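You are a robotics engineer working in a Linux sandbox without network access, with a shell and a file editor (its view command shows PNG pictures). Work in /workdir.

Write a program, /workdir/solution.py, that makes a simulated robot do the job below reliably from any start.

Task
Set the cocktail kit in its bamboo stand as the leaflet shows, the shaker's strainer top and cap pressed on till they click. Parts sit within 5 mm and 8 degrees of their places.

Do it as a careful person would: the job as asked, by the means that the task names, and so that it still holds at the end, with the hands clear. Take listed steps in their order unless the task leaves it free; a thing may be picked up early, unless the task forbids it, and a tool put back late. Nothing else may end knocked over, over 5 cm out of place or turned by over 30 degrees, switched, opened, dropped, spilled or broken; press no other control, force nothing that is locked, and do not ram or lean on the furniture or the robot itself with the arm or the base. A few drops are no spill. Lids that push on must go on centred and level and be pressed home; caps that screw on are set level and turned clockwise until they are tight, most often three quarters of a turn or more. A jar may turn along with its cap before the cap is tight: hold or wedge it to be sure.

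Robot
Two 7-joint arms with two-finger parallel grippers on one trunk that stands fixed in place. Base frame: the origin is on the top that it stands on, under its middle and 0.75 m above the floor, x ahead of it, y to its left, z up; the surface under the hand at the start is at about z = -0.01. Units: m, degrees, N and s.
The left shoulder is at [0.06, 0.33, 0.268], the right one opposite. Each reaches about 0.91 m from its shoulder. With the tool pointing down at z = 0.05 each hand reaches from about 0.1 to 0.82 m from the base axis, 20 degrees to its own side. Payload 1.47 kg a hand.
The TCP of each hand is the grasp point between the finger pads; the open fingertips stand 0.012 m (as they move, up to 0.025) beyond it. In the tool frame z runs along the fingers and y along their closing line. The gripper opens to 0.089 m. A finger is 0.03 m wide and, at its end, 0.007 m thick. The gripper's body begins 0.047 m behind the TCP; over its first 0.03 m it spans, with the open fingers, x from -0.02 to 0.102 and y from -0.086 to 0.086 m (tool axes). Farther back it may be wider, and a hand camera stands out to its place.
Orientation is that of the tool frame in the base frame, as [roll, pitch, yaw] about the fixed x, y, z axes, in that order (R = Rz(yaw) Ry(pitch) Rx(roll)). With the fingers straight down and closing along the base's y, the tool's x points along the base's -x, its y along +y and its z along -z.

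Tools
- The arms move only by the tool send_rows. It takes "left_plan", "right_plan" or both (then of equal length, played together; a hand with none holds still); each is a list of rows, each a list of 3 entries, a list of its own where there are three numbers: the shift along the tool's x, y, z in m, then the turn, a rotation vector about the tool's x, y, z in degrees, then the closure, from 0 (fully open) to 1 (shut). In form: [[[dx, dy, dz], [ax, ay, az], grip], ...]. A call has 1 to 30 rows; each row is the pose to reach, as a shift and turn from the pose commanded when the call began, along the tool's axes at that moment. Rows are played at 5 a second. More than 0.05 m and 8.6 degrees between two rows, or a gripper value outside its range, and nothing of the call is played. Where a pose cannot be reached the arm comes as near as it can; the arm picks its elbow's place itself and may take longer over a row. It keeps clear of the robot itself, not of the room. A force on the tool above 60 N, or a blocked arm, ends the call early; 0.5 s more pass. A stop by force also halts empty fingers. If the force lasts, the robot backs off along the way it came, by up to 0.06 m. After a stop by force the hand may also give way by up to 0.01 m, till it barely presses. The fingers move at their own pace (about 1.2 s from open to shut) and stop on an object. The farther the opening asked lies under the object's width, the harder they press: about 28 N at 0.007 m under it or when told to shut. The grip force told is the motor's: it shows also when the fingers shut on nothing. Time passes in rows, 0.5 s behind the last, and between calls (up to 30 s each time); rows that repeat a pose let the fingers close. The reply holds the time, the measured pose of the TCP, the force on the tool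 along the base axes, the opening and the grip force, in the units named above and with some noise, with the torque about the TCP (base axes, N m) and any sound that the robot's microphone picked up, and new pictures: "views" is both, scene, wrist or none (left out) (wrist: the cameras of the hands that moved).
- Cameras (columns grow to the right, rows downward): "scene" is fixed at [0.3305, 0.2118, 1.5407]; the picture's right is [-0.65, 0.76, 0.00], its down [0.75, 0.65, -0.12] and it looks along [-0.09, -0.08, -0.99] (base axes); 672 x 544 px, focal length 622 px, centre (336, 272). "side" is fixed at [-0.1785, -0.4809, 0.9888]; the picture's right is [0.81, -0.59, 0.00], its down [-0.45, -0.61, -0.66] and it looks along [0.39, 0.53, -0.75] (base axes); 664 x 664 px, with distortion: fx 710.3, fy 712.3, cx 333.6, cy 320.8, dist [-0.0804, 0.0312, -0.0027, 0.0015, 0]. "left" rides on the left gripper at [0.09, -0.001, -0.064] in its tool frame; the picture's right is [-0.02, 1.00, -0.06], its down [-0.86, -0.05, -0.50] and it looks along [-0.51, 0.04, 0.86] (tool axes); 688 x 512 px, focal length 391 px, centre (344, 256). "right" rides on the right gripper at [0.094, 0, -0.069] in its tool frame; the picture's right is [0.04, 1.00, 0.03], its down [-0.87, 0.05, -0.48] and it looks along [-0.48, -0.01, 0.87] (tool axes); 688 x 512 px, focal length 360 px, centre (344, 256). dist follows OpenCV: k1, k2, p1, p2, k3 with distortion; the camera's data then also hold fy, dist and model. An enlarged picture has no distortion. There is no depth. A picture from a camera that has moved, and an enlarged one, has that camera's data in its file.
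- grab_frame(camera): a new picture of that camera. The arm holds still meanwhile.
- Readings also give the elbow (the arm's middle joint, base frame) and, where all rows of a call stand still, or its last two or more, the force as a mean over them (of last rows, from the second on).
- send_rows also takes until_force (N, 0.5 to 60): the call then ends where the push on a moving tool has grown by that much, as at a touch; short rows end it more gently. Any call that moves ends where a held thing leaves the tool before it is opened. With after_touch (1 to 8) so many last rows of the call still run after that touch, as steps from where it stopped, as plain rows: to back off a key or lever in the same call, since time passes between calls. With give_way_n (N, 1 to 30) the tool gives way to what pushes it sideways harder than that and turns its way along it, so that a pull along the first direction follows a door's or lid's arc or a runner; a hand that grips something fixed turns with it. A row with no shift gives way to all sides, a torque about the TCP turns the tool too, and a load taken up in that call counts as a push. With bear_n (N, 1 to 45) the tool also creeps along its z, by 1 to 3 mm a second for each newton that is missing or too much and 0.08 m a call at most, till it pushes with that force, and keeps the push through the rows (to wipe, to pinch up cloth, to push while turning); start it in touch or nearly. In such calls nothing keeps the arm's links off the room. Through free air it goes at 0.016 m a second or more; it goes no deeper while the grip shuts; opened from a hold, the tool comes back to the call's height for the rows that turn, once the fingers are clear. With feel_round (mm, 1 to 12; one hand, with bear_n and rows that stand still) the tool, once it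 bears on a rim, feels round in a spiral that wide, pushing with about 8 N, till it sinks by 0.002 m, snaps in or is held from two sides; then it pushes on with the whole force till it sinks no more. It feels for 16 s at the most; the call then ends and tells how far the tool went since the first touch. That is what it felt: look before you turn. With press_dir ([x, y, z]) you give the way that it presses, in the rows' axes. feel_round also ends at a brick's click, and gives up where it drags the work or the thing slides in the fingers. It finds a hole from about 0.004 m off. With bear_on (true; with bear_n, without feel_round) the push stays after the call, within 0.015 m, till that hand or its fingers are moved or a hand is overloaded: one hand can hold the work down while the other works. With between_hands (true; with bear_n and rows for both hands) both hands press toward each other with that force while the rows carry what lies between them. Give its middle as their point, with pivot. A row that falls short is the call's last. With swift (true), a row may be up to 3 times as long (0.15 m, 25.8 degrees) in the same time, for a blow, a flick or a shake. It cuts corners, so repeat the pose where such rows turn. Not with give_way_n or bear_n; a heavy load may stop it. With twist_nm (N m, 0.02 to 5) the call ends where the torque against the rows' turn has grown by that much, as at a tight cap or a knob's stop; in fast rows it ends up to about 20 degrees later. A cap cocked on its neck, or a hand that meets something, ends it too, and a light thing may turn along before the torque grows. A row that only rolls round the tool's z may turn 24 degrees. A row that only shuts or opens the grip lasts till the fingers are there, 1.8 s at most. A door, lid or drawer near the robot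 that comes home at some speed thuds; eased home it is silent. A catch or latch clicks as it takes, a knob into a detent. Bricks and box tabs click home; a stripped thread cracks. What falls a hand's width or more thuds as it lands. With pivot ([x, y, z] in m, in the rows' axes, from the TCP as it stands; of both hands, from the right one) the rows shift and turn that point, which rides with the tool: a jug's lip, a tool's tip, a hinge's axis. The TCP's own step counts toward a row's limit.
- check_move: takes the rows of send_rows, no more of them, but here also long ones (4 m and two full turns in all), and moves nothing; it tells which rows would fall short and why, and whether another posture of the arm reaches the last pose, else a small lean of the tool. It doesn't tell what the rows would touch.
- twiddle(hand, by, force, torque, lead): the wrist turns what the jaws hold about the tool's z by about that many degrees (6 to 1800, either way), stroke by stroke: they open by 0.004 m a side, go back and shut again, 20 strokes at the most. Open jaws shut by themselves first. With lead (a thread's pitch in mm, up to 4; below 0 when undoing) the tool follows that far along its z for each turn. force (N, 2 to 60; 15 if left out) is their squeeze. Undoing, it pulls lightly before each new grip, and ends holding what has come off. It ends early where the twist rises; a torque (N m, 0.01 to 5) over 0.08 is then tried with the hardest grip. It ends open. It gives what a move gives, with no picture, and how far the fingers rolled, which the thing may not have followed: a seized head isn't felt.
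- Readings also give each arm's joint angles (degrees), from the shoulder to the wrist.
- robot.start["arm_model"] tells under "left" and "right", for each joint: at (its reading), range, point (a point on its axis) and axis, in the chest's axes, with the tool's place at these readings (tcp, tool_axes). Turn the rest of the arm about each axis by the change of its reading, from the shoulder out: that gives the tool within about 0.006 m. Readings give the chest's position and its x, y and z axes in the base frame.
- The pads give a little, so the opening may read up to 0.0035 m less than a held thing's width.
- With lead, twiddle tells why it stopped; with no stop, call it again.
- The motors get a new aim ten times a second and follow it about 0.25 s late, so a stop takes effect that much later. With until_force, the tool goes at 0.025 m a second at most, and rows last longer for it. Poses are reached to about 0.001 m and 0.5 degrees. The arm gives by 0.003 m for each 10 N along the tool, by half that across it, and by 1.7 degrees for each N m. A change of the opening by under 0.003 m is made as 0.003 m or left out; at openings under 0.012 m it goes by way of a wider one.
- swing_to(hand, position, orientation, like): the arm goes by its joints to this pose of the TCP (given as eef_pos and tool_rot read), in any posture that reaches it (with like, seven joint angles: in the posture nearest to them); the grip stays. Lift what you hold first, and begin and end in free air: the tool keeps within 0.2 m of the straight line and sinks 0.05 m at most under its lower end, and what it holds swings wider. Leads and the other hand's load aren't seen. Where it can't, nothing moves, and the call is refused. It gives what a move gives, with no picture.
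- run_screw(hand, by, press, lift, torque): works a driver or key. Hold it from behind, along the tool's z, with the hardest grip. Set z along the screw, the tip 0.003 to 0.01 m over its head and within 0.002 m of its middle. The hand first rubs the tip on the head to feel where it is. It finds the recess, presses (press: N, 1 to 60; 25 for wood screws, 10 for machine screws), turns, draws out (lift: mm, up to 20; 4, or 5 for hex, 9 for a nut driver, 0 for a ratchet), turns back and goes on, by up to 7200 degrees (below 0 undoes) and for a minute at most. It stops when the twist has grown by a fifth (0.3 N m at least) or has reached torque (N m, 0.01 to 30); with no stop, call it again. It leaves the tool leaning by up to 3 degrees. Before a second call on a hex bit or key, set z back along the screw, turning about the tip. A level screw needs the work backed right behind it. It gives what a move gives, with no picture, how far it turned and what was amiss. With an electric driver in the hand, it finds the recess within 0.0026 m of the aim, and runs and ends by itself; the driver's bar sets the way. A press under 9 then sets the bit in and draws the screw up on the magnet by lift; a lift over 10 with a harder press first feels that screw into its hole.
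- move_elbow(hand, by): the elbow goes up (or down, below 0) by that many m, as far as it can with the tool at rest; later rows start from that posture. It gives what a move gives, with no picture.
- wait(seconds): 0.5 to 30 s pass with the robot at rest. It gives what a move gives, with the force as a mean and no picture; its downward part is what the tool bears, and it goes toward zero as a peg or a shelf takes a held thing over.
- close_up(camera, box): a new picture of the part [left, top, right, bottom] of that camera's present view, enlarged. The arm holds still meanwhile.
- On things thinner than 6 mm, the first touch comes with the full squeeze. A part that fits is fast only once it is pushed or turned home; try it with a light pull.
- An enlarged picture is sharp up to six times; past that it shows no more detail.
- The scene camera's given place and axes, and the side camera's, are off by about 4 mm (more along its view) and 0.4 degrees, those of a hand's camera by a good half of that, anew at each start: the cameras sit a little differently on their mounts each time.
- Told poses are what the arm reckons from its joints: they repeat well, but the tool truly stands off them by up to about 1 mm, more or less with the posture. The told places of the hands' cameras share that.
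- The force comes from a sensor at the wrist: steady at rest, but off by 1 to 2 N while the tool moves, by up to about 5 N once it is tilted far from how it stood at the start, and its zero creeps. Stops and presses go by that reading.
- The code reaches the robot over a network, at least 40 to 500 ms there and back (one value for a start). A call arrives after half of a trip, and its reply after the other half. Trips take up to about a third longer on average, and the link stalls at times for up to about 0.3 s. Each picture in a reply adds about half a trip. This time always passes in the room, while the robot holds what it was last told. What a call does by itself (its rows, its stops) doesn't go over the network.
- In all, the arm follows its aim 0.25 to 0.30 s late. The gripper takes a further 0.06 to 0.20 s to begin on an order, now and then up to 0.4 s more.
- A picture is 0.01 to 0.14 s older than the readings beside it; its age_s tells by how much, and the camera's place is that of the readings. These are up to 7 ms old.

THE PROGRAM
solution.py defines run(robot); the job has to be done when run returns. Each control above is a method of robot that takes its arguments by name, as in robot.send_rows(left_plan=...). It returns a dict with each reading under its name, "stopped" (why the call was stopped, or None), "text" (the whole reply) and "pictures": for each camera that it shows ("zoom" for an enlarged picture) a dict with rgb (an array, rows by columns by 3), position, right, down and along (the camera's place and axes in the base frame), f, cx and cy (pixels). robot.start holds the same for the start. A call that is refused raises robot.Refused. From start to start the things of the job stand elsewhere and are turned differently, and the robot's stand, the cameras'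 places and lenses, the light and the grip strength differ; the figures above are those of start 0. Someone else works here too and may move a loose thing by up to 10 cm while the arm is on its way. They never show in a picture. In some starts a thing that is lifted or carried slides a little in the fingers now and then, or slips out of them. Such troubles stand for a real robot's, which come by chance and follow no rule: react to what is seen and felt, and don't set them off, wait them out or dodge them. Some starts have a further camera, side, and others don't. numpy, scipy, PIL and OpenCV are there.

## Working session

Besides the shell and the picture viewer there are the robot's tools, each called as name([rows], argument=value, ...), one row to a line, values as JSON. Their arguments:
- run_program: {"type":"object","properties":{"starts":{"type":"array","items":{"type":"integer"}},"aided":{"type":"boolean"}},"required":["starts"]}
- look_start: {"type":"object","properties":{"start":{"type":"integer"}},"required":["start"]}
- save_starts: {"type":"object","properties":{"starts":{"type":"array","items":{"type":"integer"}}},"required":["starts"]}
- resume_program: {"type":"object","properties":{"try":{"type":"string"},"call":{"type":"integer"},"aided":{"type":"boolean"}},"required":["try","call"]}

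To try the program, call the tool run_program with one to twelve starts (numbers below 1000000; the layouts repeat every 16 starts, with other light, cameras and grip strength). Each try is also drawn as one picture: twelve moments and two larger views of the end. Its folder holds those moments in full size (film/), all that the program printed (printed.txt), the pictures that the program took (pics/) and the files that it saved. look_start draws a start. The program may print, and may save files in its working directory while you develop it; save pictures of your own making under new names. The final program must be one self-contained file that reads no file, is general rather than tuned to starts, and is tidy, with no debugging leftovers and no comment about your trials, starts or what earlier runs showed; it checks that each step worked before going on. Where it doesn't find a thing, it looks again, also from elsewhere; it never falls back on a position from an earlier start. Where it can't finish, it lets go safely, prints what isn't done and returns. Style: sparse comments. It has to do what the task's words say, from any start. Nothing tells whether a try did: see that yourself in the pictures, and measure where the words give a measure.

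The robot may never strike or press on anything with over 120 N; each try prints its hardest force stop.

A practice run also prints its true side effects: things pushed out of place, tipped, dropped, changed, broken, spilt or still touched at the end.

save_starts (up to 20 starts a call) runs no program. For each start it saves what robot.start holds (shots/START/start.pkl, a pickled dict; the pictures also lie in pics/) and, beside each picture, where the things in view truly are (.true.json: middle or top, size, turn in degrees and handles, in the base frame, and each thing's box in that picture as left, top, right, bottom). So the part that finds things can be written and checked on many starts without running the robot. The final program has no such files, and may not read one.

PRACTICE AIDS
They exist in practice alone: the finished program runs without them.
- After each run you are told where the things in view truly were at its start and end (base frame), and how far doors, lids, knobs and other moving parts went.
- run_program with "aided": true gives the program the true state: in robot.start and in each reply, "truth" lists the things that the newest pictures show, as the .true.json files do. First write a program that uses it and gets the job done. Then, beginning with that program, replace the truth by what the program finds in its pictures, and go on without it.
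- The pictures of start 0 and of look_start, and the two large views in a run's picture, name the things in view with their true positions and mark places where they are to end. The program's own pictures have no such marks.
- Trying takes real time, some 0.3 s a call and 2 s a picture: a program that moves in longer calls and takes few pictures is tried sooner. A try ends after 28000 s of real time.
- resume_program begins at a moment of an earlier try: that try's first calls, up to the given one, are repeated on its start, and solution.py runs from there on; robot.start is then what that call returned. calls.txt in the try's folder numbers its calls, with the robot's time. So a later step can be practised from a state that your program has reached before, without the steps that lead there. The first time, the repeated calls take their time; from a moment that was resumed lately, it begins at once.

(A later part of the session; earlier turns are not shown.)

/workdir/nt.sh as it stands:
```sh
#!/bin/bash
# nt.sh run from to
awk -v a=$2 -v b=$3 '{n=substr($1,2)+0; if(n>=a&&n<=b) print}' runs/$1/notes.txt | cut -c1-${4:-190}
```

```bash
cd /workdir && grep -n "take bar spoon" runs/026_start152/notes.txt | head -1; awk '/take bar spoon/{f=1} f' runs/026_start152/notes.txt | grep -v "anchor" | cut -c1-190 | head -90
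```

```text
133:[214 356] take bar spoon right h104 w4.9 a30+ pad(-8,7) None
[214 356] take bar spoon right h104 w4.9 a30+ pad(-8,7) None
[220 374]   before grasp right 0.6475 0.9732 [-0.12 -0.17 -0.13]
[222 375]   before grasp right 0.6813 0.8367 [-0.05  0.11 -0.12]
[224 380]   width 0.0052 0.004916
[232 396]   in hand [0.68 0.9 ] [0.31 1.53 1.54] 0.2448
[232 396]   at [ 0.6   1.98 81.62] 0.1893
[235 399]   in hand [0.66 0.9 ] [0.33 0.22 0.39] 0.2307
[235 399]   at [-0.17  0.43  8.41] 0.1237
[237 407]     ! send_rows stopped in row 14 (right hand): the force on the tool changed by as much as was asked; the commanded pose now  
[237 407]   sunk [ -0.26   0.04 -37.64] [ 0.  -0.1  1.2]
[242 411]   check [0.68 0.83] [ -0.15   0.5  -38.84] 0.3988 
[251 429]   width 0.0048 0.0052
[257 435]   faces 0.03322 -0.1275 -0.116 
[257 435] TROUBLE bar spoon it is not seen in its place
[276 461] found ['bar spoon 0.62/0.44+0.00 [ 130. -282.   -7.] [-1.  0.]', 'bar spoon 0.56/0.41+0.00 [  41. -262.   -1.] [-1.   0.1]']
[298 504] found ['bar spoon 0.66/0.49+0.00 [ 129. -282.   -5.] [-1.  0.]', 'bar spoon 0.51/0.39+0.04 [ 132. -283.    4.] [-1.  0.]']
[315 555] found ['bar spoon 0.52/0.44+0.00 [  76. -265.   -6.] [-1.  0.]', 'bar spoon 0.57/0.43+0.00 [  61. -261.   -1.] [-0.5  0.1]']
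[337 595] found ['bar spoon 0.66/0.51+0.00 [ 129. -281.   -5.] [-1.  0.]', 'bar spoon 0.46/0.38+0.04 [ 132. -284.    5.] [-1.  0.]']
[337 595] TROUBLE bar spoon it was not found
[338 627] direct inf
[338 627] handover 2.789
[338 627] take cocktail strainer right h70 w14.2 a60+ pad(-8,6) h117 w11.8 a30- pad(0,-6)
[342 638]   before grasp right 0.8989 0.8824 [-0.22 -0.05 -0.1 ]
[343 638]   coil True 0.7694 0.75
[345 639]   before grasp right 0.8704 0.7914 [ 0.17  0.18 -0.09]
[347 644]   width 0.014 0.01418
[355 656]   in hand [0.9  0.88] [ 0.13  1.25 -1.1 ] 0.3988
[358 663]   width 0.0104 0.01182
[369 683]   in hand [0.72 0.68] [-1.38 -0.01  1.19] 2.683
[369 683]   at [-3.66  0.4  81.11] 2.699
[372 686]   in hand [0.82 0.68] [ 0.36 -0.28 -0.06] 0.7689
[372 686]   at [ 0.71 -0.58  7.7 ] 0.6045
[373 689]     ! send_rows stopped in row 12 (left hand): the force on the tool changed by as much as was asked; the commanded pose now l 
[373 689]   blocked [0.84 0.18 1.3 ] [-0.1  0.1  0.4]
[374 691]   dab [0.76 0.6  1.12] [0.2 0.8 4.2]
[375 693]   dab [ 0.7  -1.11  1.22] [0.2 1.  4.2]
[376 695]   dab [0.93 0.28 0.92] [0.  0.9 4. ]
[377 697]   dab [0.22 1.04 0.9 ] [0.2 0.6 3.5]
[378 698]   dab [ 0.64 -1.7   1.12] [0.  0.6 3.9]
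[379 700]   dab [0.65 1.51 1.22] [0.4 0.6 4.5]
[380 702]   dab [ 0.04 -0.64  1.12] [0.2 0.8 4.1]
[381 704]   dab [ 1.01 -1.04  1.02] [0.1 0.5 4. ]
[382 706]   dab [0.89 2.32 1.03] [0.3 0.6 4. ]
[383 708]   dab [ 0.75 -1.88  1.06] [-0.1 -0.2  3.4]
[384 710]   dab [1.1  1.29 0.93] [0.3 0.5 4.3]
[385 711]   dab [-0.59  0.81  0.98] [1.1 0.6 4. ]
[386 713]   dab [ 0.78 -1.99  1.13] [0.7 0.7 4. ]
[387 715]   dab [0.84 2.5  1.12] [0.2 0.9 4.3]
[388 717]   dab [-0.05 -1.54  1.12] [0.3 0.9 4. ]
[389 719]   dab [ 1.27 -0.36  1.02] [0.4 0.6 4. ]
[391 719]   in hand [0.84 0.65] [-0.69  0.74  0.17] 1.235
[391 719]   at [-1.06  1.37  1.23] 1.046
[397 723]   in hand [0.75 0.69 0.68] [ 0.38 -0.57 -0.23] 1.064
[397 723]   at [ 1.73 -1.97  7.63] 0.7774
[403 728]   in hand [0.84 0.68 0.69] [ 0.1  -0.3   0.05] 0.4102
[403 728]   at [ 0.27 -0.9   7.87] 0.3882
[404 731]     ! send_rows stopped in row 12 (left hand): the force on the tool changed by as much as was asked; the commanded pose now l 
[404 731]   blocked [ 0.17 -0.41  1.07] [ 0.1 -0.2  0.6]
[405 733]   dab [-0.06  0.62  1.19] [0.1 0.9 4.1]
[406 735]   dab [-0.19 -0.77  1.19] [0.2 0.5 4. ]
[407 737]   dab [ 0.08 -0.09  1.19] [0.3 1.  4.1]
[408 739]   dab [-1.31  0.53  1.04] [0.8 0.8 4.1]
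[409 740]   dab [-0.04 -1.97  1.1 ] [0.2 0.6 3.3]
[410 742]   dab [0.01 1.45 0.99] [0.2 0.7 4. ]
[411 744]   dab [-0.48 -0.32  1.1 ] [0.3 0.5 3.8]
[412 746]   dab [ 0.17 -1.08  1.19] [0.3 0.9 4.2]
[413 748]   dab [0.04 1.94 1.1 ] [0.2 0.6 3. ]
[414 750]   dab [-0.63 -2.24  0.99] [0.1 0.6 3.9]
[415 751]   dab [0.18 1.   0.99] [0.3 0.7 4.1]
[416 753]   dab [-0.67  0.48  1.19] [0.3 0.7 4. ]
[417 755]   dab [ 0.05 -2.08  1.1 ] [0.3 0.6 3.6]
[418 757]   dab [0.41 2.92 1.12] [-0.1  0.7  4. ]
[419 759]   dab [-0.97 -1.6   0.99] [0.  0.5 3.7]
[420 761]   dab [ 0.41 -0.83  1.09] [0.2 0.7 4.1]
[422 761]   in hand [0.78 0.64] [0.06 0.34 0.08] 0.1617
[422 761]   at [ 0.44 -0.71  1.16] 0.3671
[428 765]   in hand [0.85 0.7  0.71] [ 0.05 -0.33 -0.24] 0.1707
[428 765]   at [-0.59 -0.48  7.81] 0.1436
[429 768]     ! send_rows stopped in row 11 (left hand): the force on the tool changed by as much as was asked; the commanded pose now l 
[429 768]   blocked [-0.39 -0.5   0.91] [-0.3  0.   0.5]
[430 770]   dab [-0.81  0.55  0.93] [-0.2  0.5  4.2]
[431 772]   dab [-0.83 -0.63  1.03] [-0.2  0.7  4.3]
[432 774]   dab [-0.61  0.66  0.73] [-0.2  0.8  4.4]
[433 776]   dab [-0.79  0.88  0.73] [-0.3  0.6  4.1]
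[434 778]   dab [-0.81 -1.56  0.83] [-0.3  0.6  4. ]
[435 780]   dab [-0.24  1.63  0.94] [-0.2  0.4  4.1]
[436 781]   dab [-1.22 -0.62  1.03] [-0.3  0.7  3.9]
[437 783]   dab [-0.34 -0.77  1.03] [-0.2  0.7  4.4]
[438 785]   dab [-0.87  2.39  0.74] [-0.1  0.   2.6]
[439 787]   dab [-0.96 -2.05  0.83] [0.1 0.7 4. ]
```

```bash
cd /workdir && wc -l src/*.py solution.py && ls runs | tail -30
```

```text
   125 src/a_base.py
    70 src/b_kin.py
   314 src/c_body.py
   108 src/d_view.py
   241 src/e_shapes.py
   185 src/f_fit.py
   124 src/g_rig.py
   296 src/h_plan.py
   108 src/i_find.py
   139 src/j_work.py
   212 src/k_scout.py
   488 src/m_job.py
  2474 solution.py
  4884 total
022_start133
022_start134
022_start135
022_start136
022_start137
023_start138
023_start139
023_start140
023_start141
023_start142
023_start143
023_start144
023_start145
024_start145
025_start213
025_start215
025_start216
025_start225
026_start146
026_start147
026_start148
026_start149
026_start150
026_start151
026_start152
026_start153
026_start154
026_start155
026_start156
026_start157
```

```bash
cd /workdir && cat src/m_job.py
```

```text
# ------------------------------------------------------------------ the job

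HOVER = 0.008
OVERRUN = 0.011
SPIRAL = np.array([0.75 * MM * math.sqrt(k) * heading((137.5 * k - 47.5) * DEG) for k in range(1, 17)])


class Hold:
    """A part in a hand."""

    def __init__(self, part, scale, arm, grasp):
        self.part, self.scale, self.arm, self.grasp = part, scale, arm, grasp
        self.depth = part.depth * scale
        self.well_in = -0.55 * self.depth
        self.pads = apply(inverse(grasp.pose), grasp.point)
        self.way, self.spin, self.kept = None, None, []
        arm.load = grasp.load(self.thing)

    @property
    def thing(self):
        return Thing(self.part.shape, self.arm.pose @ inverse(self.grasp.pose), self.scale)

    def assume(self, T):
        self.grasp.pose = inverse(T) @ self.arm.pose
        self.arm.load = self.grasp.load(self.thing)

    def keep_views(self, views):
        """Keeps views of the part for the next fits, in which they ride with the hand."""
        self.kept = [(view, inverse(self.arm.pose) @ view.pose) for view in views]

    def refit(self, views, room, pushed=0.0):
        """Finds how the part now sits in the fingers; it may have been pushed that far up through them."""
        for view, relative in self.kept:
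            view.pose = self.arm.pose @ relative
        views = views + [view for view, _ in self.kept]
        thing, pivot = self.thing, apply(self.arm.pose, self.pads)
        (x, y, z), axis = self.arm.pose[:3, :3].T, thing.pose[:3, 2]
        twists = [y * 2 * DEG, np.cross(y, axis) * 1.2 * DEG] + [axis * 2 * DEG] * (thing.shape in (STRAINER, OPENER))
        ways = freedom([x * 0.002, z * 0.002, y * MM], twists)

        def slid(slide, swivel):
            guess = moved(thing.at(shifted(thing.pose, axis * slide)), vec(0, 0, 0, *(y * swivel), 0), pivot)
            result = Fit(guess, views, ways, pivot, room=room)
            result.bonus = -1.5 * abs(slide)
            return result

        steady = Fit(thing, views, 0.35 * ways, pivot, room=room)
        if pushed and not steady.share:
            return True
        steady.bonus = 0.04
        fit = best_fit([steady] + [slid(0.006 * k, 0) for k in range(-2, 2 + round(pushed / 0.006))])
        for enough, limit in ((0.58, 42), (0.4, 119)):
            if fit.score < enough:
                swivelled = [slid(0.009 * k, a * DEG) for k in (-2, -1, 0) for a in range(-limit, limit + 1, 7)]
                fit = best_fit([fit] + [each for each in swivelled if each.score > 0.55])
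        fit = Fit(fit.thing, views, 0.5 * ways, pivot, 1, room)
        note("  in hand", fit.scores.values(), apply(inverse(thing.pose), fit.thing.point(self.grasp.point / self.scale)) * 1e3 - self.grasp.point * 1e3, gap(thing.pose, fit.thing.pose)[1] / DEG)  #DEV
        keep(self.part.name, views, fit.thing)  #DEV
        if fit.score < 0.4:
            return False
        self.assume(fit.thing.pose)
        return True


class Job(Scout):
    """Sets the parts in their places, and sets right what goes wrong."""

    def __init__(self, robot):
        super().__init__(robot)
        self.hold = None
        self.done, self.clicked = set(), set()

    def approach(self, way, opening=FINGERTIPS.width):
        self.planner.tried.append(way.pose)
        self.rig.set_opening(way.arm, opening)
        self.enter(way)
        return way.arm

    def grip(self, arm, grasp):
        self.rig.set_opening(arm, max(grasp.width - 0.012, 0))
        note("  width", arm.width, grasp.width)  #DEV
        if not max(grasp.width - 0.0055, 0.0012) < arm.width < grasp.width + 0.003:
            raise Failed("the fingers did not close on it")

    def confirm(self, shape, hand):
        """Measures a loose thing from close by."""
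        thing, room = self.things[shape], self.room(shape)
        ways = on_table(0.002, 0, 0.5 * MM) if thing.is_round else on_table(0.002, DEG, 0.5 * MM)
        for camera in (hand, *self.rig.fixed):
            view = self.rig.look(camera, thing.corners(0.012))
            fit = Fit(thing, [view], ways, room=room)
            note("  before grasp", camera, fit.score, fit.share, (fit.thing.middle - thing.middle) * 1e3)  #DEV
            keep(shape.name, [view], fit.thing)  #DEV
            if fit.share > 0.25:
                if fit.score < 0.48:
                    raise Failed("it is not where it was")
                self.things[shape] = fit.thing
                break
        return self.things[shape]

    def is_flipped(self, strainer, hand):
        """Whether the strainer lies on its other face, going by the wires of its coil."""
        expected = apply(inverse(strainer.pose), self.rig.camera(hand)[:3, 3])[1] < 0
        coil = Thing(COIL, spins(strainer.pose, 2)[0 if expected else 1], strainer.scale)
        fit = Fit(coil, [self.rig.look(hand, strainer.corners(0.012))], on_table(0.1 * MM), starts=1, doubt=MM)
        note("  coil", expected, fit.score, fit.share)  #DEV
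        return fit.share > 0.15 and (fit.score > 0.55) != expected

    def take(self, part, face_known=False):
        shape, thing = part.shape, self.things[part.shape]
        way, taken = self.planner.transfer(part, thing, part.seated(self.things[part.base]),
                                           self.obstacles(), self.obstacles(shape))
        if way is None:
            self.drag(thing)
            raise Failed("there was no room to grip it")
        grasp, relative = way.grasp, inverse(thing.pose) @ way.pose
        note("take", part.name, way.arm.hand, grasp, taken)  #DEV
        arm = self.approach(way, grasp.opening)
        thing = self.confirm(shape, arm.hand)
        if shape is STRAINER and not face_known and self.is_flipped(thing, arm.hand):
            self.things[shape] = thing.at(spins(thing.pose, 2)[1])
            return self.take(part, True)
        self.rig.glide(arm, pick_track(thing.pose @ relative)[1])
        thing = self.confirm(shape, arm.hand)
        _, near, goal, _, lifted = pick_track(thing.pose @ relative)
        self.rig.glide(arm, near, goal, step=0.004, until_force=6)
        if gap(arm.pose, goal)[0] > 0.004:
            raise Failed("the fingers met something")
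        if grasp.scrapes:
            self.rig.glide(arm, backed(goal, -0.009), step=MM, until_force=4)
            self.rig.glide(arm, backed(arm.aim, max(fingertip(grasp.width) - fingertip(grasp.opening) - MM, 0)))
            grasp.pose = inverse(thing.pose) @ arm.pose
        self.grip(arm, grasp)
        self.hold = Hold(part, thing.scale, arm, grasp)
        self.rig.snapped = False
        self.clicked.discard(part)
        self.planner.tried = []
        del self.things[shape]
        self.rig.glide(arm, backed(arm.aim, 0, 0.004), backed(arm.aim, 0, 0.012), lifted, step=0.015)
        if taken:
            self.hand_over(self.hold, taken)

    def drag(self, thing):
        """Draws a part out into the open, with the fingertips on its back."""
        room, outline = self.obstacles(thing.shape), thing.edges(thing.middle + EZ)[0]

        def freeness(pull):
            return (sum(room.solid_distance(outline + pull * share, 0.04).min() for share in (0.25, 0.75, 1.5))
                    + 3 * pull @ (0.38 * EX - thing.middle))

        pull = max((0.045 * heading(a) for a in RANDOM.uniform(0, 2 * math.pi, 24)), key=freeness)
        grasps, strokes = [Grasp(FINGERTIPS, 0, 1, EX, slant * DEG, 1) for slant in (0, 30)], []
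        for share in (0.5, 0.15, 0.85):
            plumb = thing.point(EZ * share * thing.shape.length) + EZ * np.arange(0, 0.1, MM)[:, None]
            back = pose(plumb[np.argmax(Room(-1, thing.solids()).solid_distance(plumb) > 0.004)])
            strokes += [[T, shifted(T, pull)] for grasp in grasps for T in spins(back, 8) @ grasp.pose]
        way = self.planner.touch(grasps[0], strokes, room)
        arm = self.approach(way)
        self.rig.glide(arm, way.track[1], backed(way.pose, 0.01))
        self.rig.glide(arm, way.pose, backed(way.pose, 0, -0.015), step=0.0015, until_force=3)
        self.rig.glide(arm, shifted(arm.aim, pull), step=0.003, bear_n=4, press_dir=(-arm.aim[2, :3]).tolist())
        self.steer(arm, backed(arm.aim, 0, 0.08))

    def hand_over(self, hold, taken):
        ways = None
        for _ in range(4):
            ways = ways or self.planner.handover(hold.arm, hold.grasp, taken, hold.thing, self.obstacles())
        if ways is None:
            raise Failed("found no place to hand it over")
        giver, taker = ways[0].arm, ways[1].arm
        self.rig.set_opening(taker, taken.opening + 0.012)
        self.enter(ways[0])
        self.travel(taker, ways[1].postures[0])
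        self.rig.wait(0.5)
        seen = hold.refit([self.rig.look(hand, hold.thing.corners(0.02)) for hand in HANDS], None)
        goal = hold.thing.pose @ taken.pose
        if not seen or ball_gap(place_balls(goal, taker.hand_balls(taken.widths)), giver.balls()) < 0.002:
            raise Failed("it has slid too far to be handed over")
        self.rig.glide(taker, backed(goal, 0.05))
        self.rig.glide(taker, goal, step=0.004, until_force=6)
        if gap(taker.pose, goal)[0] > 0.004:
            raise Failed("the fingers met something")
        self.grip(taker, taken)
        giver.load = NO_BALLS
        self.hold = Hold(hold.part, hold.scale, taker, taken)
        self.rig.set_opening(giver, hold.grasp.opening)
        self.steer(giver, backed(giver.aim, 0.12))

    def bring(self, hold):
        """Carries the part over its place, with the other hand's camera watching."""
        seated, way = hold.part.seated(self.things[hold.part.base]), None
        for _ in range(3):
            way = way or self.planner.place(hold.arm, hold.grasp, hold.part, seated, self.obstacles())
        if way is None:
            raise Failed("found no way to its place")
        hold.way, hold.spin = way, inverse(seated.pose) @ way.pose @ inverse(hold.grasp.pose)
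        hold.keep_views([])
        self.enter(way)
        self.watch_mouth(hold, way.pose @ hold.arm.mount)

    def watch_mouth(self, hold, camera):
        """Has the free hand look at the part's opening, across the given camera's line of sight."""
        mouth, face = self.mouth(hold.part), self.things[STAND].pose[:3, 1]
        side = unit((camera[:3, 3] - mouth) * (1, 1, 0))
        marks = np.array([mouth + heading(a) * 0.012 + EZ * z for a in range(6) for z in (0.002, 0.02)])

        def price(direction):
            edge_on = not hold.part.shape.turned and abs(direction @ face) < 0.25
            return 3 * (unit(direction * (1, 1, 0)) @ side) ** 2 + direction[2] + 2 * edge_on + RANDOM.uniform(0, 0.3)

        self.watch(self.mate(hold.arm), marks, price, hold.arm.bulk(hold.way.postures[2:], NO_BALLS))

    def mouth(self, part):
        return part.above(self.things[part.base], 0)[:3, 3]

    def offset(self, hold):
        return hold.part.offset(hold.thing, self.things[hold.part.base])

    def tool_at(self, hold, height):
        """The tool's pose when the part's foot is at this height over its opening."""
        return hold.part.above(self.things[hold.part.base], height) @ hold.spin @ hold.grasp.pose

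    def look_at_mouth(self, hold, pushed=0.0):
        thing, mouth = hold.thing, self.mouth(hold.part)
        points = np.vstack([thing.corners(0.015), thing.corners() + EZ * pushed, mouth + 0.045 * CROSS])
        return self.look_at_stand(points, mouth, thing.solids())

    def measure(self, hold, pushed):
        """Measures the held part against its opening; tells whether it was seen."""
        part, views = hold.part, self.look_at_mouth(hold, pushed)
        if part.base is not STAND and not pushed:
            fit = Fit(self.things[part.base], views, on_table(1.5 * MM, 0, MM, 0.6 * DEG), self.mouth(part),
                      room=self.room(part.base, extra=hold.thing.solids()))
            note("  base", fit.scores.values(), fit.steps)  #DEV
            if fit.score > 0.4:
                self.things[part.base] = fit.thing
            elif fit.share > 0.4 and fit.score < 0.3:
                raise Missing(f"the {part.base.name} is not in its place")
        return hold.refit(views, self.room(), pushed)

    def sink(self, hold):
        """Lowers the part till it touches; tells whether it did."""
        reply = self.rig.glide(hold.arm, self.tool_at(hold, -hold.depth - OVERRUN), step=0.0025, until_force=5)
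        note("  sunk", self.offset(hold) * 1e3 / hold.scale, hold.arm.force)  #DEV
        return bool(reply["stopped"])

    def dab(self, hold, free_force):
        """Dabs round the spot where the part met the rim; tells whether it then dropped in."""
        arm, rim = hold.arm, self.offset(hold)[2]
        spread = (0.2, 1, 0) if hold.part.shape in (STRAINER, OPENER) else 1
        for aside in SPIRAL * spread @ self.things[hold.part.base].pose[:3, :3].T:
            stroke = [shifted(self.tool_at(hold, rim + height * MM), aside) for height in (3, 1, 0, -1, -2)]
            self.rig.rows(arm, [backed(arm.aim, 0, 0.004)] + stroke)
            note("  dab", self.offset(hold) * 1e3, arm.force - free_force)  #DEV
            if self.offset(hold)[2] < rim - 0.9 * MM and arm.force[2] < free_force[2] + 2:
                hold.assume(shifted(hold.thing.pose, -aside))
                return True
        return False

    def insert(self, hold):
        """Lowers the part, and feels for the opening if it meets the rim; tells whether it went straight home."""
        arm, free_force, touched = hold.arm, hold.arm.force, False
        hold.keep_views([])
        entry = [self.tool_at(hold, height) for height in (HOVER - MM, -0.006)]
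        if self.offset(hold)[2] < -0.006 or not self.rig.glide(arm, *entry, step=MM, until_force=4)["stopped"]:
            touched = self.sink(hold)
        height = self.offset(hold)[2]
        if height < hold.well_in:
            return touched and abs(height + hold.depth) < 0.2 * hold.depth
        note("  blocked", self.offset(hold) * 1e3, arm.force - free_force)  #DEV
        if self.dab(hold, free_force):
            self.sink(hold)
        return False

    def hover(self, hold):
        height = self.offset(hold)[2]
        heights = (max(height - 0.02, HOVER + 0.004), HOVER + 0.004, HOVER + MM, HOVER)
        self.rig.glide(hold.arm, backed(hold.arm.aim, 0, max(HOVER - height, 0)),
                       *(self.tool_at(hold, each) for each in heights), step=0.015)

    def lower(self, hold):
        """Looks and moves by turns till the part is well in its opening; tells whether it is."""
        arm, mate, planned, pushed = hold.arm, self.mate(hold.arm), hold.grasp.pose, 0.0
        for look in range(12):
            if not self.measure(hold, pushed):
                return False
            *aside, height = self.offset(hold)
            lean = gap(arm.pose, self.tool_at(hold, height))[1]
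            note("  at", vec(*aside, height) * 1e3, lean / DEG)  #DEV
            if height < hold.well_in:
                return True
            if np.dot(gap(planned, hold.grasp.pose), (1, 0.06)) > 0.007:
                planned, track = hold.grasp.pose, place_track(self.tool_at(hold, -hold.depth), hold.depth)
                if norm(aside) > 0.015 or not self.can_follow(arm, track[1:], self.obstacles()):
                    return False
            if height < -0.0025 or not pushed and height < HOVER + 0.006 and norm(aside) < 0.002 and lean < 2 * DEG:
                if self.insert(hold):
                    return True
                pushed = hold.depth + OVERRUN
                continue
            self.hover(hold)
            if pushed or look == 3:
                hold.keep_views([view for view in self.look_at_mouth(hold) if view.camera == mate.hand])
                self.watch_mouth(hold, self.rig.camera(mate.hand))
            pushed = 0.0
        return False

    def seat(self, hold):
        for _ in range(4):
            try:
                self.bring(hold)
                if self.lower(hold):
                    break
                self.lift_out(hold)
            except Shifted:
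                self.lift_out(hold)
                self.look_again(self.things[STAND].middle)
        else:
            raise Failed("it did not go in")
        self.things[hold.part.shape] = hold.thing
        self.let_go(hold.arm)
        self.check(hold.part)

    def lift_out(self, hold):
        self.steer(hold.arm, backed(hold.arm.aim, 0, np.clip(0.06 - self.offset(hold)[2], 0, 0.1)))

    def let_go(self, arm):
        """Opens the fingers, at first only a little so that a tall part can settle, and backs away."""
        arm.load, width = NO_BALLS, arm.width
        self.rig.set_opening(arm, width + 0.004)
        self.rig.set_opening(arm, width + SPARE)
        self.steer(arm, *place_track(arm.aim, 0)[-2:])

    def check(self, part):
        seated = part.seated(self.things[part.base])
        views = self.look_at_stand(seated.corners(0.03), seated.middle)
        fit = best_fit(self.fits_in_place(part, views))
        keep("check", views, fit.thing)  #DEV
        self.things[part.shape] = fit.thing
        note("  check", fit.scores.values(), part.offset(fit.thing, self.things[part.base]) * 1e3 / seated.scale, between(fit.thing.pose[:3, 2], EZ) / DEG, tell(self, part))  #DEV
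        if fit.score < 0.48 or not self.sits(part):
            raise Failed("it is not seen in its place")

    def press(self, part):
        """Presses a lid with the fingertips, harder step by step, till it clicks."""
        thing = self.things[part.shape]
        grasp, top = Grasp(FINGERTIPS, 0, 1, EX, 0, 1), thing.pose @ pose(EZ * thing.shape.length * thing.scale)
        way = self.planner.touch(grasp, [[T] for T in spins(top, ROUND) @ grasp.pose], self.obstacles(part.shape))
        arm = self.approach(way)
        self.rig.glide(arm, backed(way.pose, 0.03), backed(way.pose, 0.006))
        zero = arm.force
        self.rig.glide(arm, backed(way.pose, -0.002), step=0.0015)
        for _ in range(24):
            drift = arm.pose[:3, 3] - way.pose[:3, 3]
            if self.rig.snapped or norm(arm.force - zero) > 51 or norm(drift) > 0.008:
                break
            self.rig.glide(arm, shifted(arm.aim, -0.0025 * EZ - drift * (1, 1, 0)), step=MM)
        note("  pressed", drift * 1e3, arm.force - zero)  #DEV
        self.rig.glide(arm, way.pose, backed(way.pose, 0.07), step=0.012)
        if not self.rig.snapped:
            raise Failed("it did not click")

    def square(self, part):
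        """Pinches the spoon's bowl square to the stand, and turns it round if it then faces the back."""
        seated, twists = part.seated(self.things[STAND]), [[0]]
        grasp = Grasp(Grip([193], 5.5, offset=2), 0, seated.scale, EX, 0, 1)
        grasp.widths.append(0.04)
        for _ in range(3):
            strokes = [[seated.pose @ upright((0, 0, 0), angle) @ T for angle in twist]
                       for T in spins(grasp.pose, 2) for twist in twists]
            way = self.planner.touch(grasp, strokes, self.obstacles(part.shape))
            arm = self.approach(way, grasp.widths[-1])
            self.rig.glide(arm, backed(way.pose, 0.05))
            if self.rig.glide(arm, way.pose, step=0.005, until_force=5)["stopped"]:
                raise Failed("the fingers met something")
            self.grip(arm, grasp)
            self.rig.glide(arm, *way.track[2:-2])
            self.let_go(arm)
            views = self.look_at_stand(seated.corners(0.03), seated.middle)
            front, back = (Fit(seated.at(T), views, on_table(MM, 2 * DEG, 1.5 * MM, 1.5 * DEG), self.mouth(part),
                               room=self.room(part.shape)) for T in spins(seated.pose, 2))
            note("  faces", front.score, front.trust, back.trust, tell(self, part))  #DEV
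            if max(front.score, back.score) < 0.42:
                raise Failed("it is not seen in its place")
            if front.trust > back.trust - 0.015:
                return
            twists = np.linspace((math.pi, -math.pi), 0, 10).T
        raise Failed("it faces the back")

    def put_down(self, hold):
        self.lift_out(hold)
        way = self.planner.lay(hold.arm, hold.grasp, hold.thing, self.obstacles())
        self.enter(way)
        self.rig.glide(hold.arm, backed(way.pose, 0, 0.03))
        self.rig.glide(hold.arm, backed(way.pose, 0, -0.01), step=0.003, until_force=4)
        self.let_go(hold.arm)

    def free_hands(self):
        """Sets down what is held and takes the hands clear; gives where the part last was, if it was in a hand."""
        hold, self.hold = self.hold, None
        last = hold and hold.thing.middle
        for arm in sorted(self.arms.values(), key=lambda arm: len(arm.load)):
            for _ in range(3):
                try:
                    if len(arm.load):
                        self.put_down(hold)
                        last = hold.thing.middle
                    elif arm.gaps(arm.q, self.obstacles(), self.mate(arm).bulk())[0, [0, 3]].min() < 0.025:
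                        self.let_go(arm)
                    break
                except Failed as trouble:
                    print(f"Clearing the {arm.hand} hand: {trouble}.")
                    last = hold and hold.thing.middle
        self.rig.wait(2)
        return last

    def attempt(self, part, near):
        if part.shape not in self.things:
            self.refind(part.shape, near)
        if part.base not in self.things:
            raise Missing(f"the {part.base.name} is not in its place")
        if not self.sits(part):
            self.take(part)
            self.seat(self.hold)
        self.hold = None
        if part.base is not STAND and part not in self.clicked:
            if not self.rig.snapped:
                self.press(part)
            self.clicked.add(part)
        if part.shape is SPOON:
            self.square(part)
        self.done.add(part)

    def install(self, part):
        """Sets one part; after a mishap it finds the part anew and starts over."""
        near = None
        for _ in range(9):
            try:
                return self.attempt(part, near)
            except Failed as trouble:
                note("TROUBLE", part.name, trouble)  #DEV
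                print(f"The {part.name}: {trouble}.")
                near = self.free_hands()
                if part.shape in self.things:
                    near = self.things.pop(part.shape).middle
                if isinstance(trouble, Missing):
                    break

    def inspect(self):
        """Takes a last look, and strikes off the parts that it finds out of their places."""
        stand = self.things[STAND]
        points = np.vstack([stand.corners(), stand.corners() + 0.18 * EZ])
        views = self.look_round(stand.middle + 0.05 * CROSS + 0.12 * EZ, points, (0.38,))
        self.review(views)
        for part in filter(self.sits, PARTS):
            fit = best_fit(self.fits_in_place(part, views, DOUBT))
            note("inspect", part.name, fit.score, fit.share, part.offset(fit.thing, self.things[part.base]) * 1e3, tell(self, part))  #DEV
            if fit.share > 0.3 and fit.score < 0.4:
                del self.things[part.shape]
        self.done = set(filter(self.sits, self.done))

    def undone(self):
        return [part for part in PARTS if part not in self.done]

    def work(self):
        self.survey()
        for _ in range(2):
            for part in self.undone():
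                if PART_OF.get(part.base) not in self.undone():
                    self.install(part)
            self.inspect()
            if not self.undone():
                break


def run(robot):
    job = Job(robot)
    try:
        job.work()
    except Exception as trouble:
        note(traceback.format_exc())  #DEV
        print(f"Stopped: {trouble}.")
        with contextlib.suppress(Failed):
            job.free_hands()
    names = ", ".join(part.name for part in job.undone())
    print(f"Not done: {names}." if names else "The kit is set.")
```

```bash
cd /workdir && ./nt.sh 026_start152 225 275 220; sed -n 240,262p runs/026_start152/calls.txt | cut -c1-250; ls runs/026_start152 | head -30; ls runs/026_start152/pics | wc -l
```

```text
[231 396]   anchor left 0.9181 0.3477 [ 0.27 -0.02  0.26  0.02  0.27 -0.23]
[232 396]   anchor right 0.9808 0.125 [ 0.04  0.08 -0.15 -0.01  0.01  0.1 ]
[232 396]   in hand [0.68 0.9 ] [0.31 1.53 1.54] 0.2448
[232 396]   at [ 0.6   1.98 81.62] 0.1893
[234 399]   anchor left 0.9241 0.3164 [ 0.12  0.09 -0.1  -0.    0.29 -0.4 ]
[235 399]   anchor right 0.8533 0.3008 [ 0.34 -0.12 -0.27 -0.21  0.22  0.26]
[235 399]   in hand [0.66 0.9 ] [0.33 0.22 0.39] 0.2307
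[235 399]   at [-0.17  0.43  8.41] 0.1237
[237 407]     ! send_rows stopped in row 14 (right hand): the force on the tool changed by as much as was asked; the commanded pose now  
[237 407]   sunk [ -0.26   0.04 -37.64] [ 0.  -0.1  1.2]
[241 411]   anchor left 0.8884 0.375 [ 0.51  0.11  0.13 -0.03  0.12 -0.09]
[242 411]   anchor right 0.8794 0.3086 [ 0.09 -0.06 -0.44 -0.53  0.32  0.39]
[242 411]   check [0.68 0.83] [ -0.15   0.5  -38.84] 0.3988 
[251 429]   width 0.0048 0.0052
[256 435]   anchor right 0.9223 0.3789 [-0.08  0.04 -0.35 -0.3  -0.14  0.25]
[257 435]   anchor scene 0.9079 0.2227 [-0.1  -0.05 -0.07 -0.   -0.   -0.06]
[257 435]   faces 0.03322 -0.1275 -0.116 
[257 435] TROUBLE bar spoon it is not seen in its place
240 411.1 s send_rows
241 411.2 s close_up
242 411.4 s grab_frame
243 413.4 s send_rows
244 415.1 s swing_to
245 416.6 s swing_to
246 419.1 s swing_to
247 420.2 s swing_to
248 423.1 s swing_to
249 424.4 s send_rows
250 427.2 s send_rows
251 428.8 s send_rows
252 429.7 s send_rows
253 431.3 s send_rows
254 432.7 s send_rows
255 434.6 s send_rows
256 434.6 s close_up
257 434.8 s close_up
258 437.6 s wait
259 441.7 s swing_to
260 444.1 s swing_to
261 445.8 s swing_to
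262 446.8 s wait
calls.txt
film
film.png
k054_001_tin.jpg
k056_002_tin.jpg
k064_003_tin.jpg
k067_004_tin.jpg
k074_005_check.jpg
k079_006_top.jpg
k081_007_top.jpg
k090_008_top.jpg
k093_009_top.jpg
k100_010_check.jpg
k116_011_cap.jpg
k118_012_cap.jpg
k126_013_cap.jpg
k129_014_cap.jpg
k132_015_cap.jpg
k139_016_check.jpg
k156_017_jigger.jpg
k158_018_jigger.jpg
k168_019_jigger.jpg
k171_020_jigger.jpg
k180_021_jigger.jpg
k185_022_check.jpg
k190_023_muddler.jpg
k192_024_muddler.jpg
k204_025_muddler.jpg
k207_026_muddler.jpg
k214_027_check.jpg
544
```

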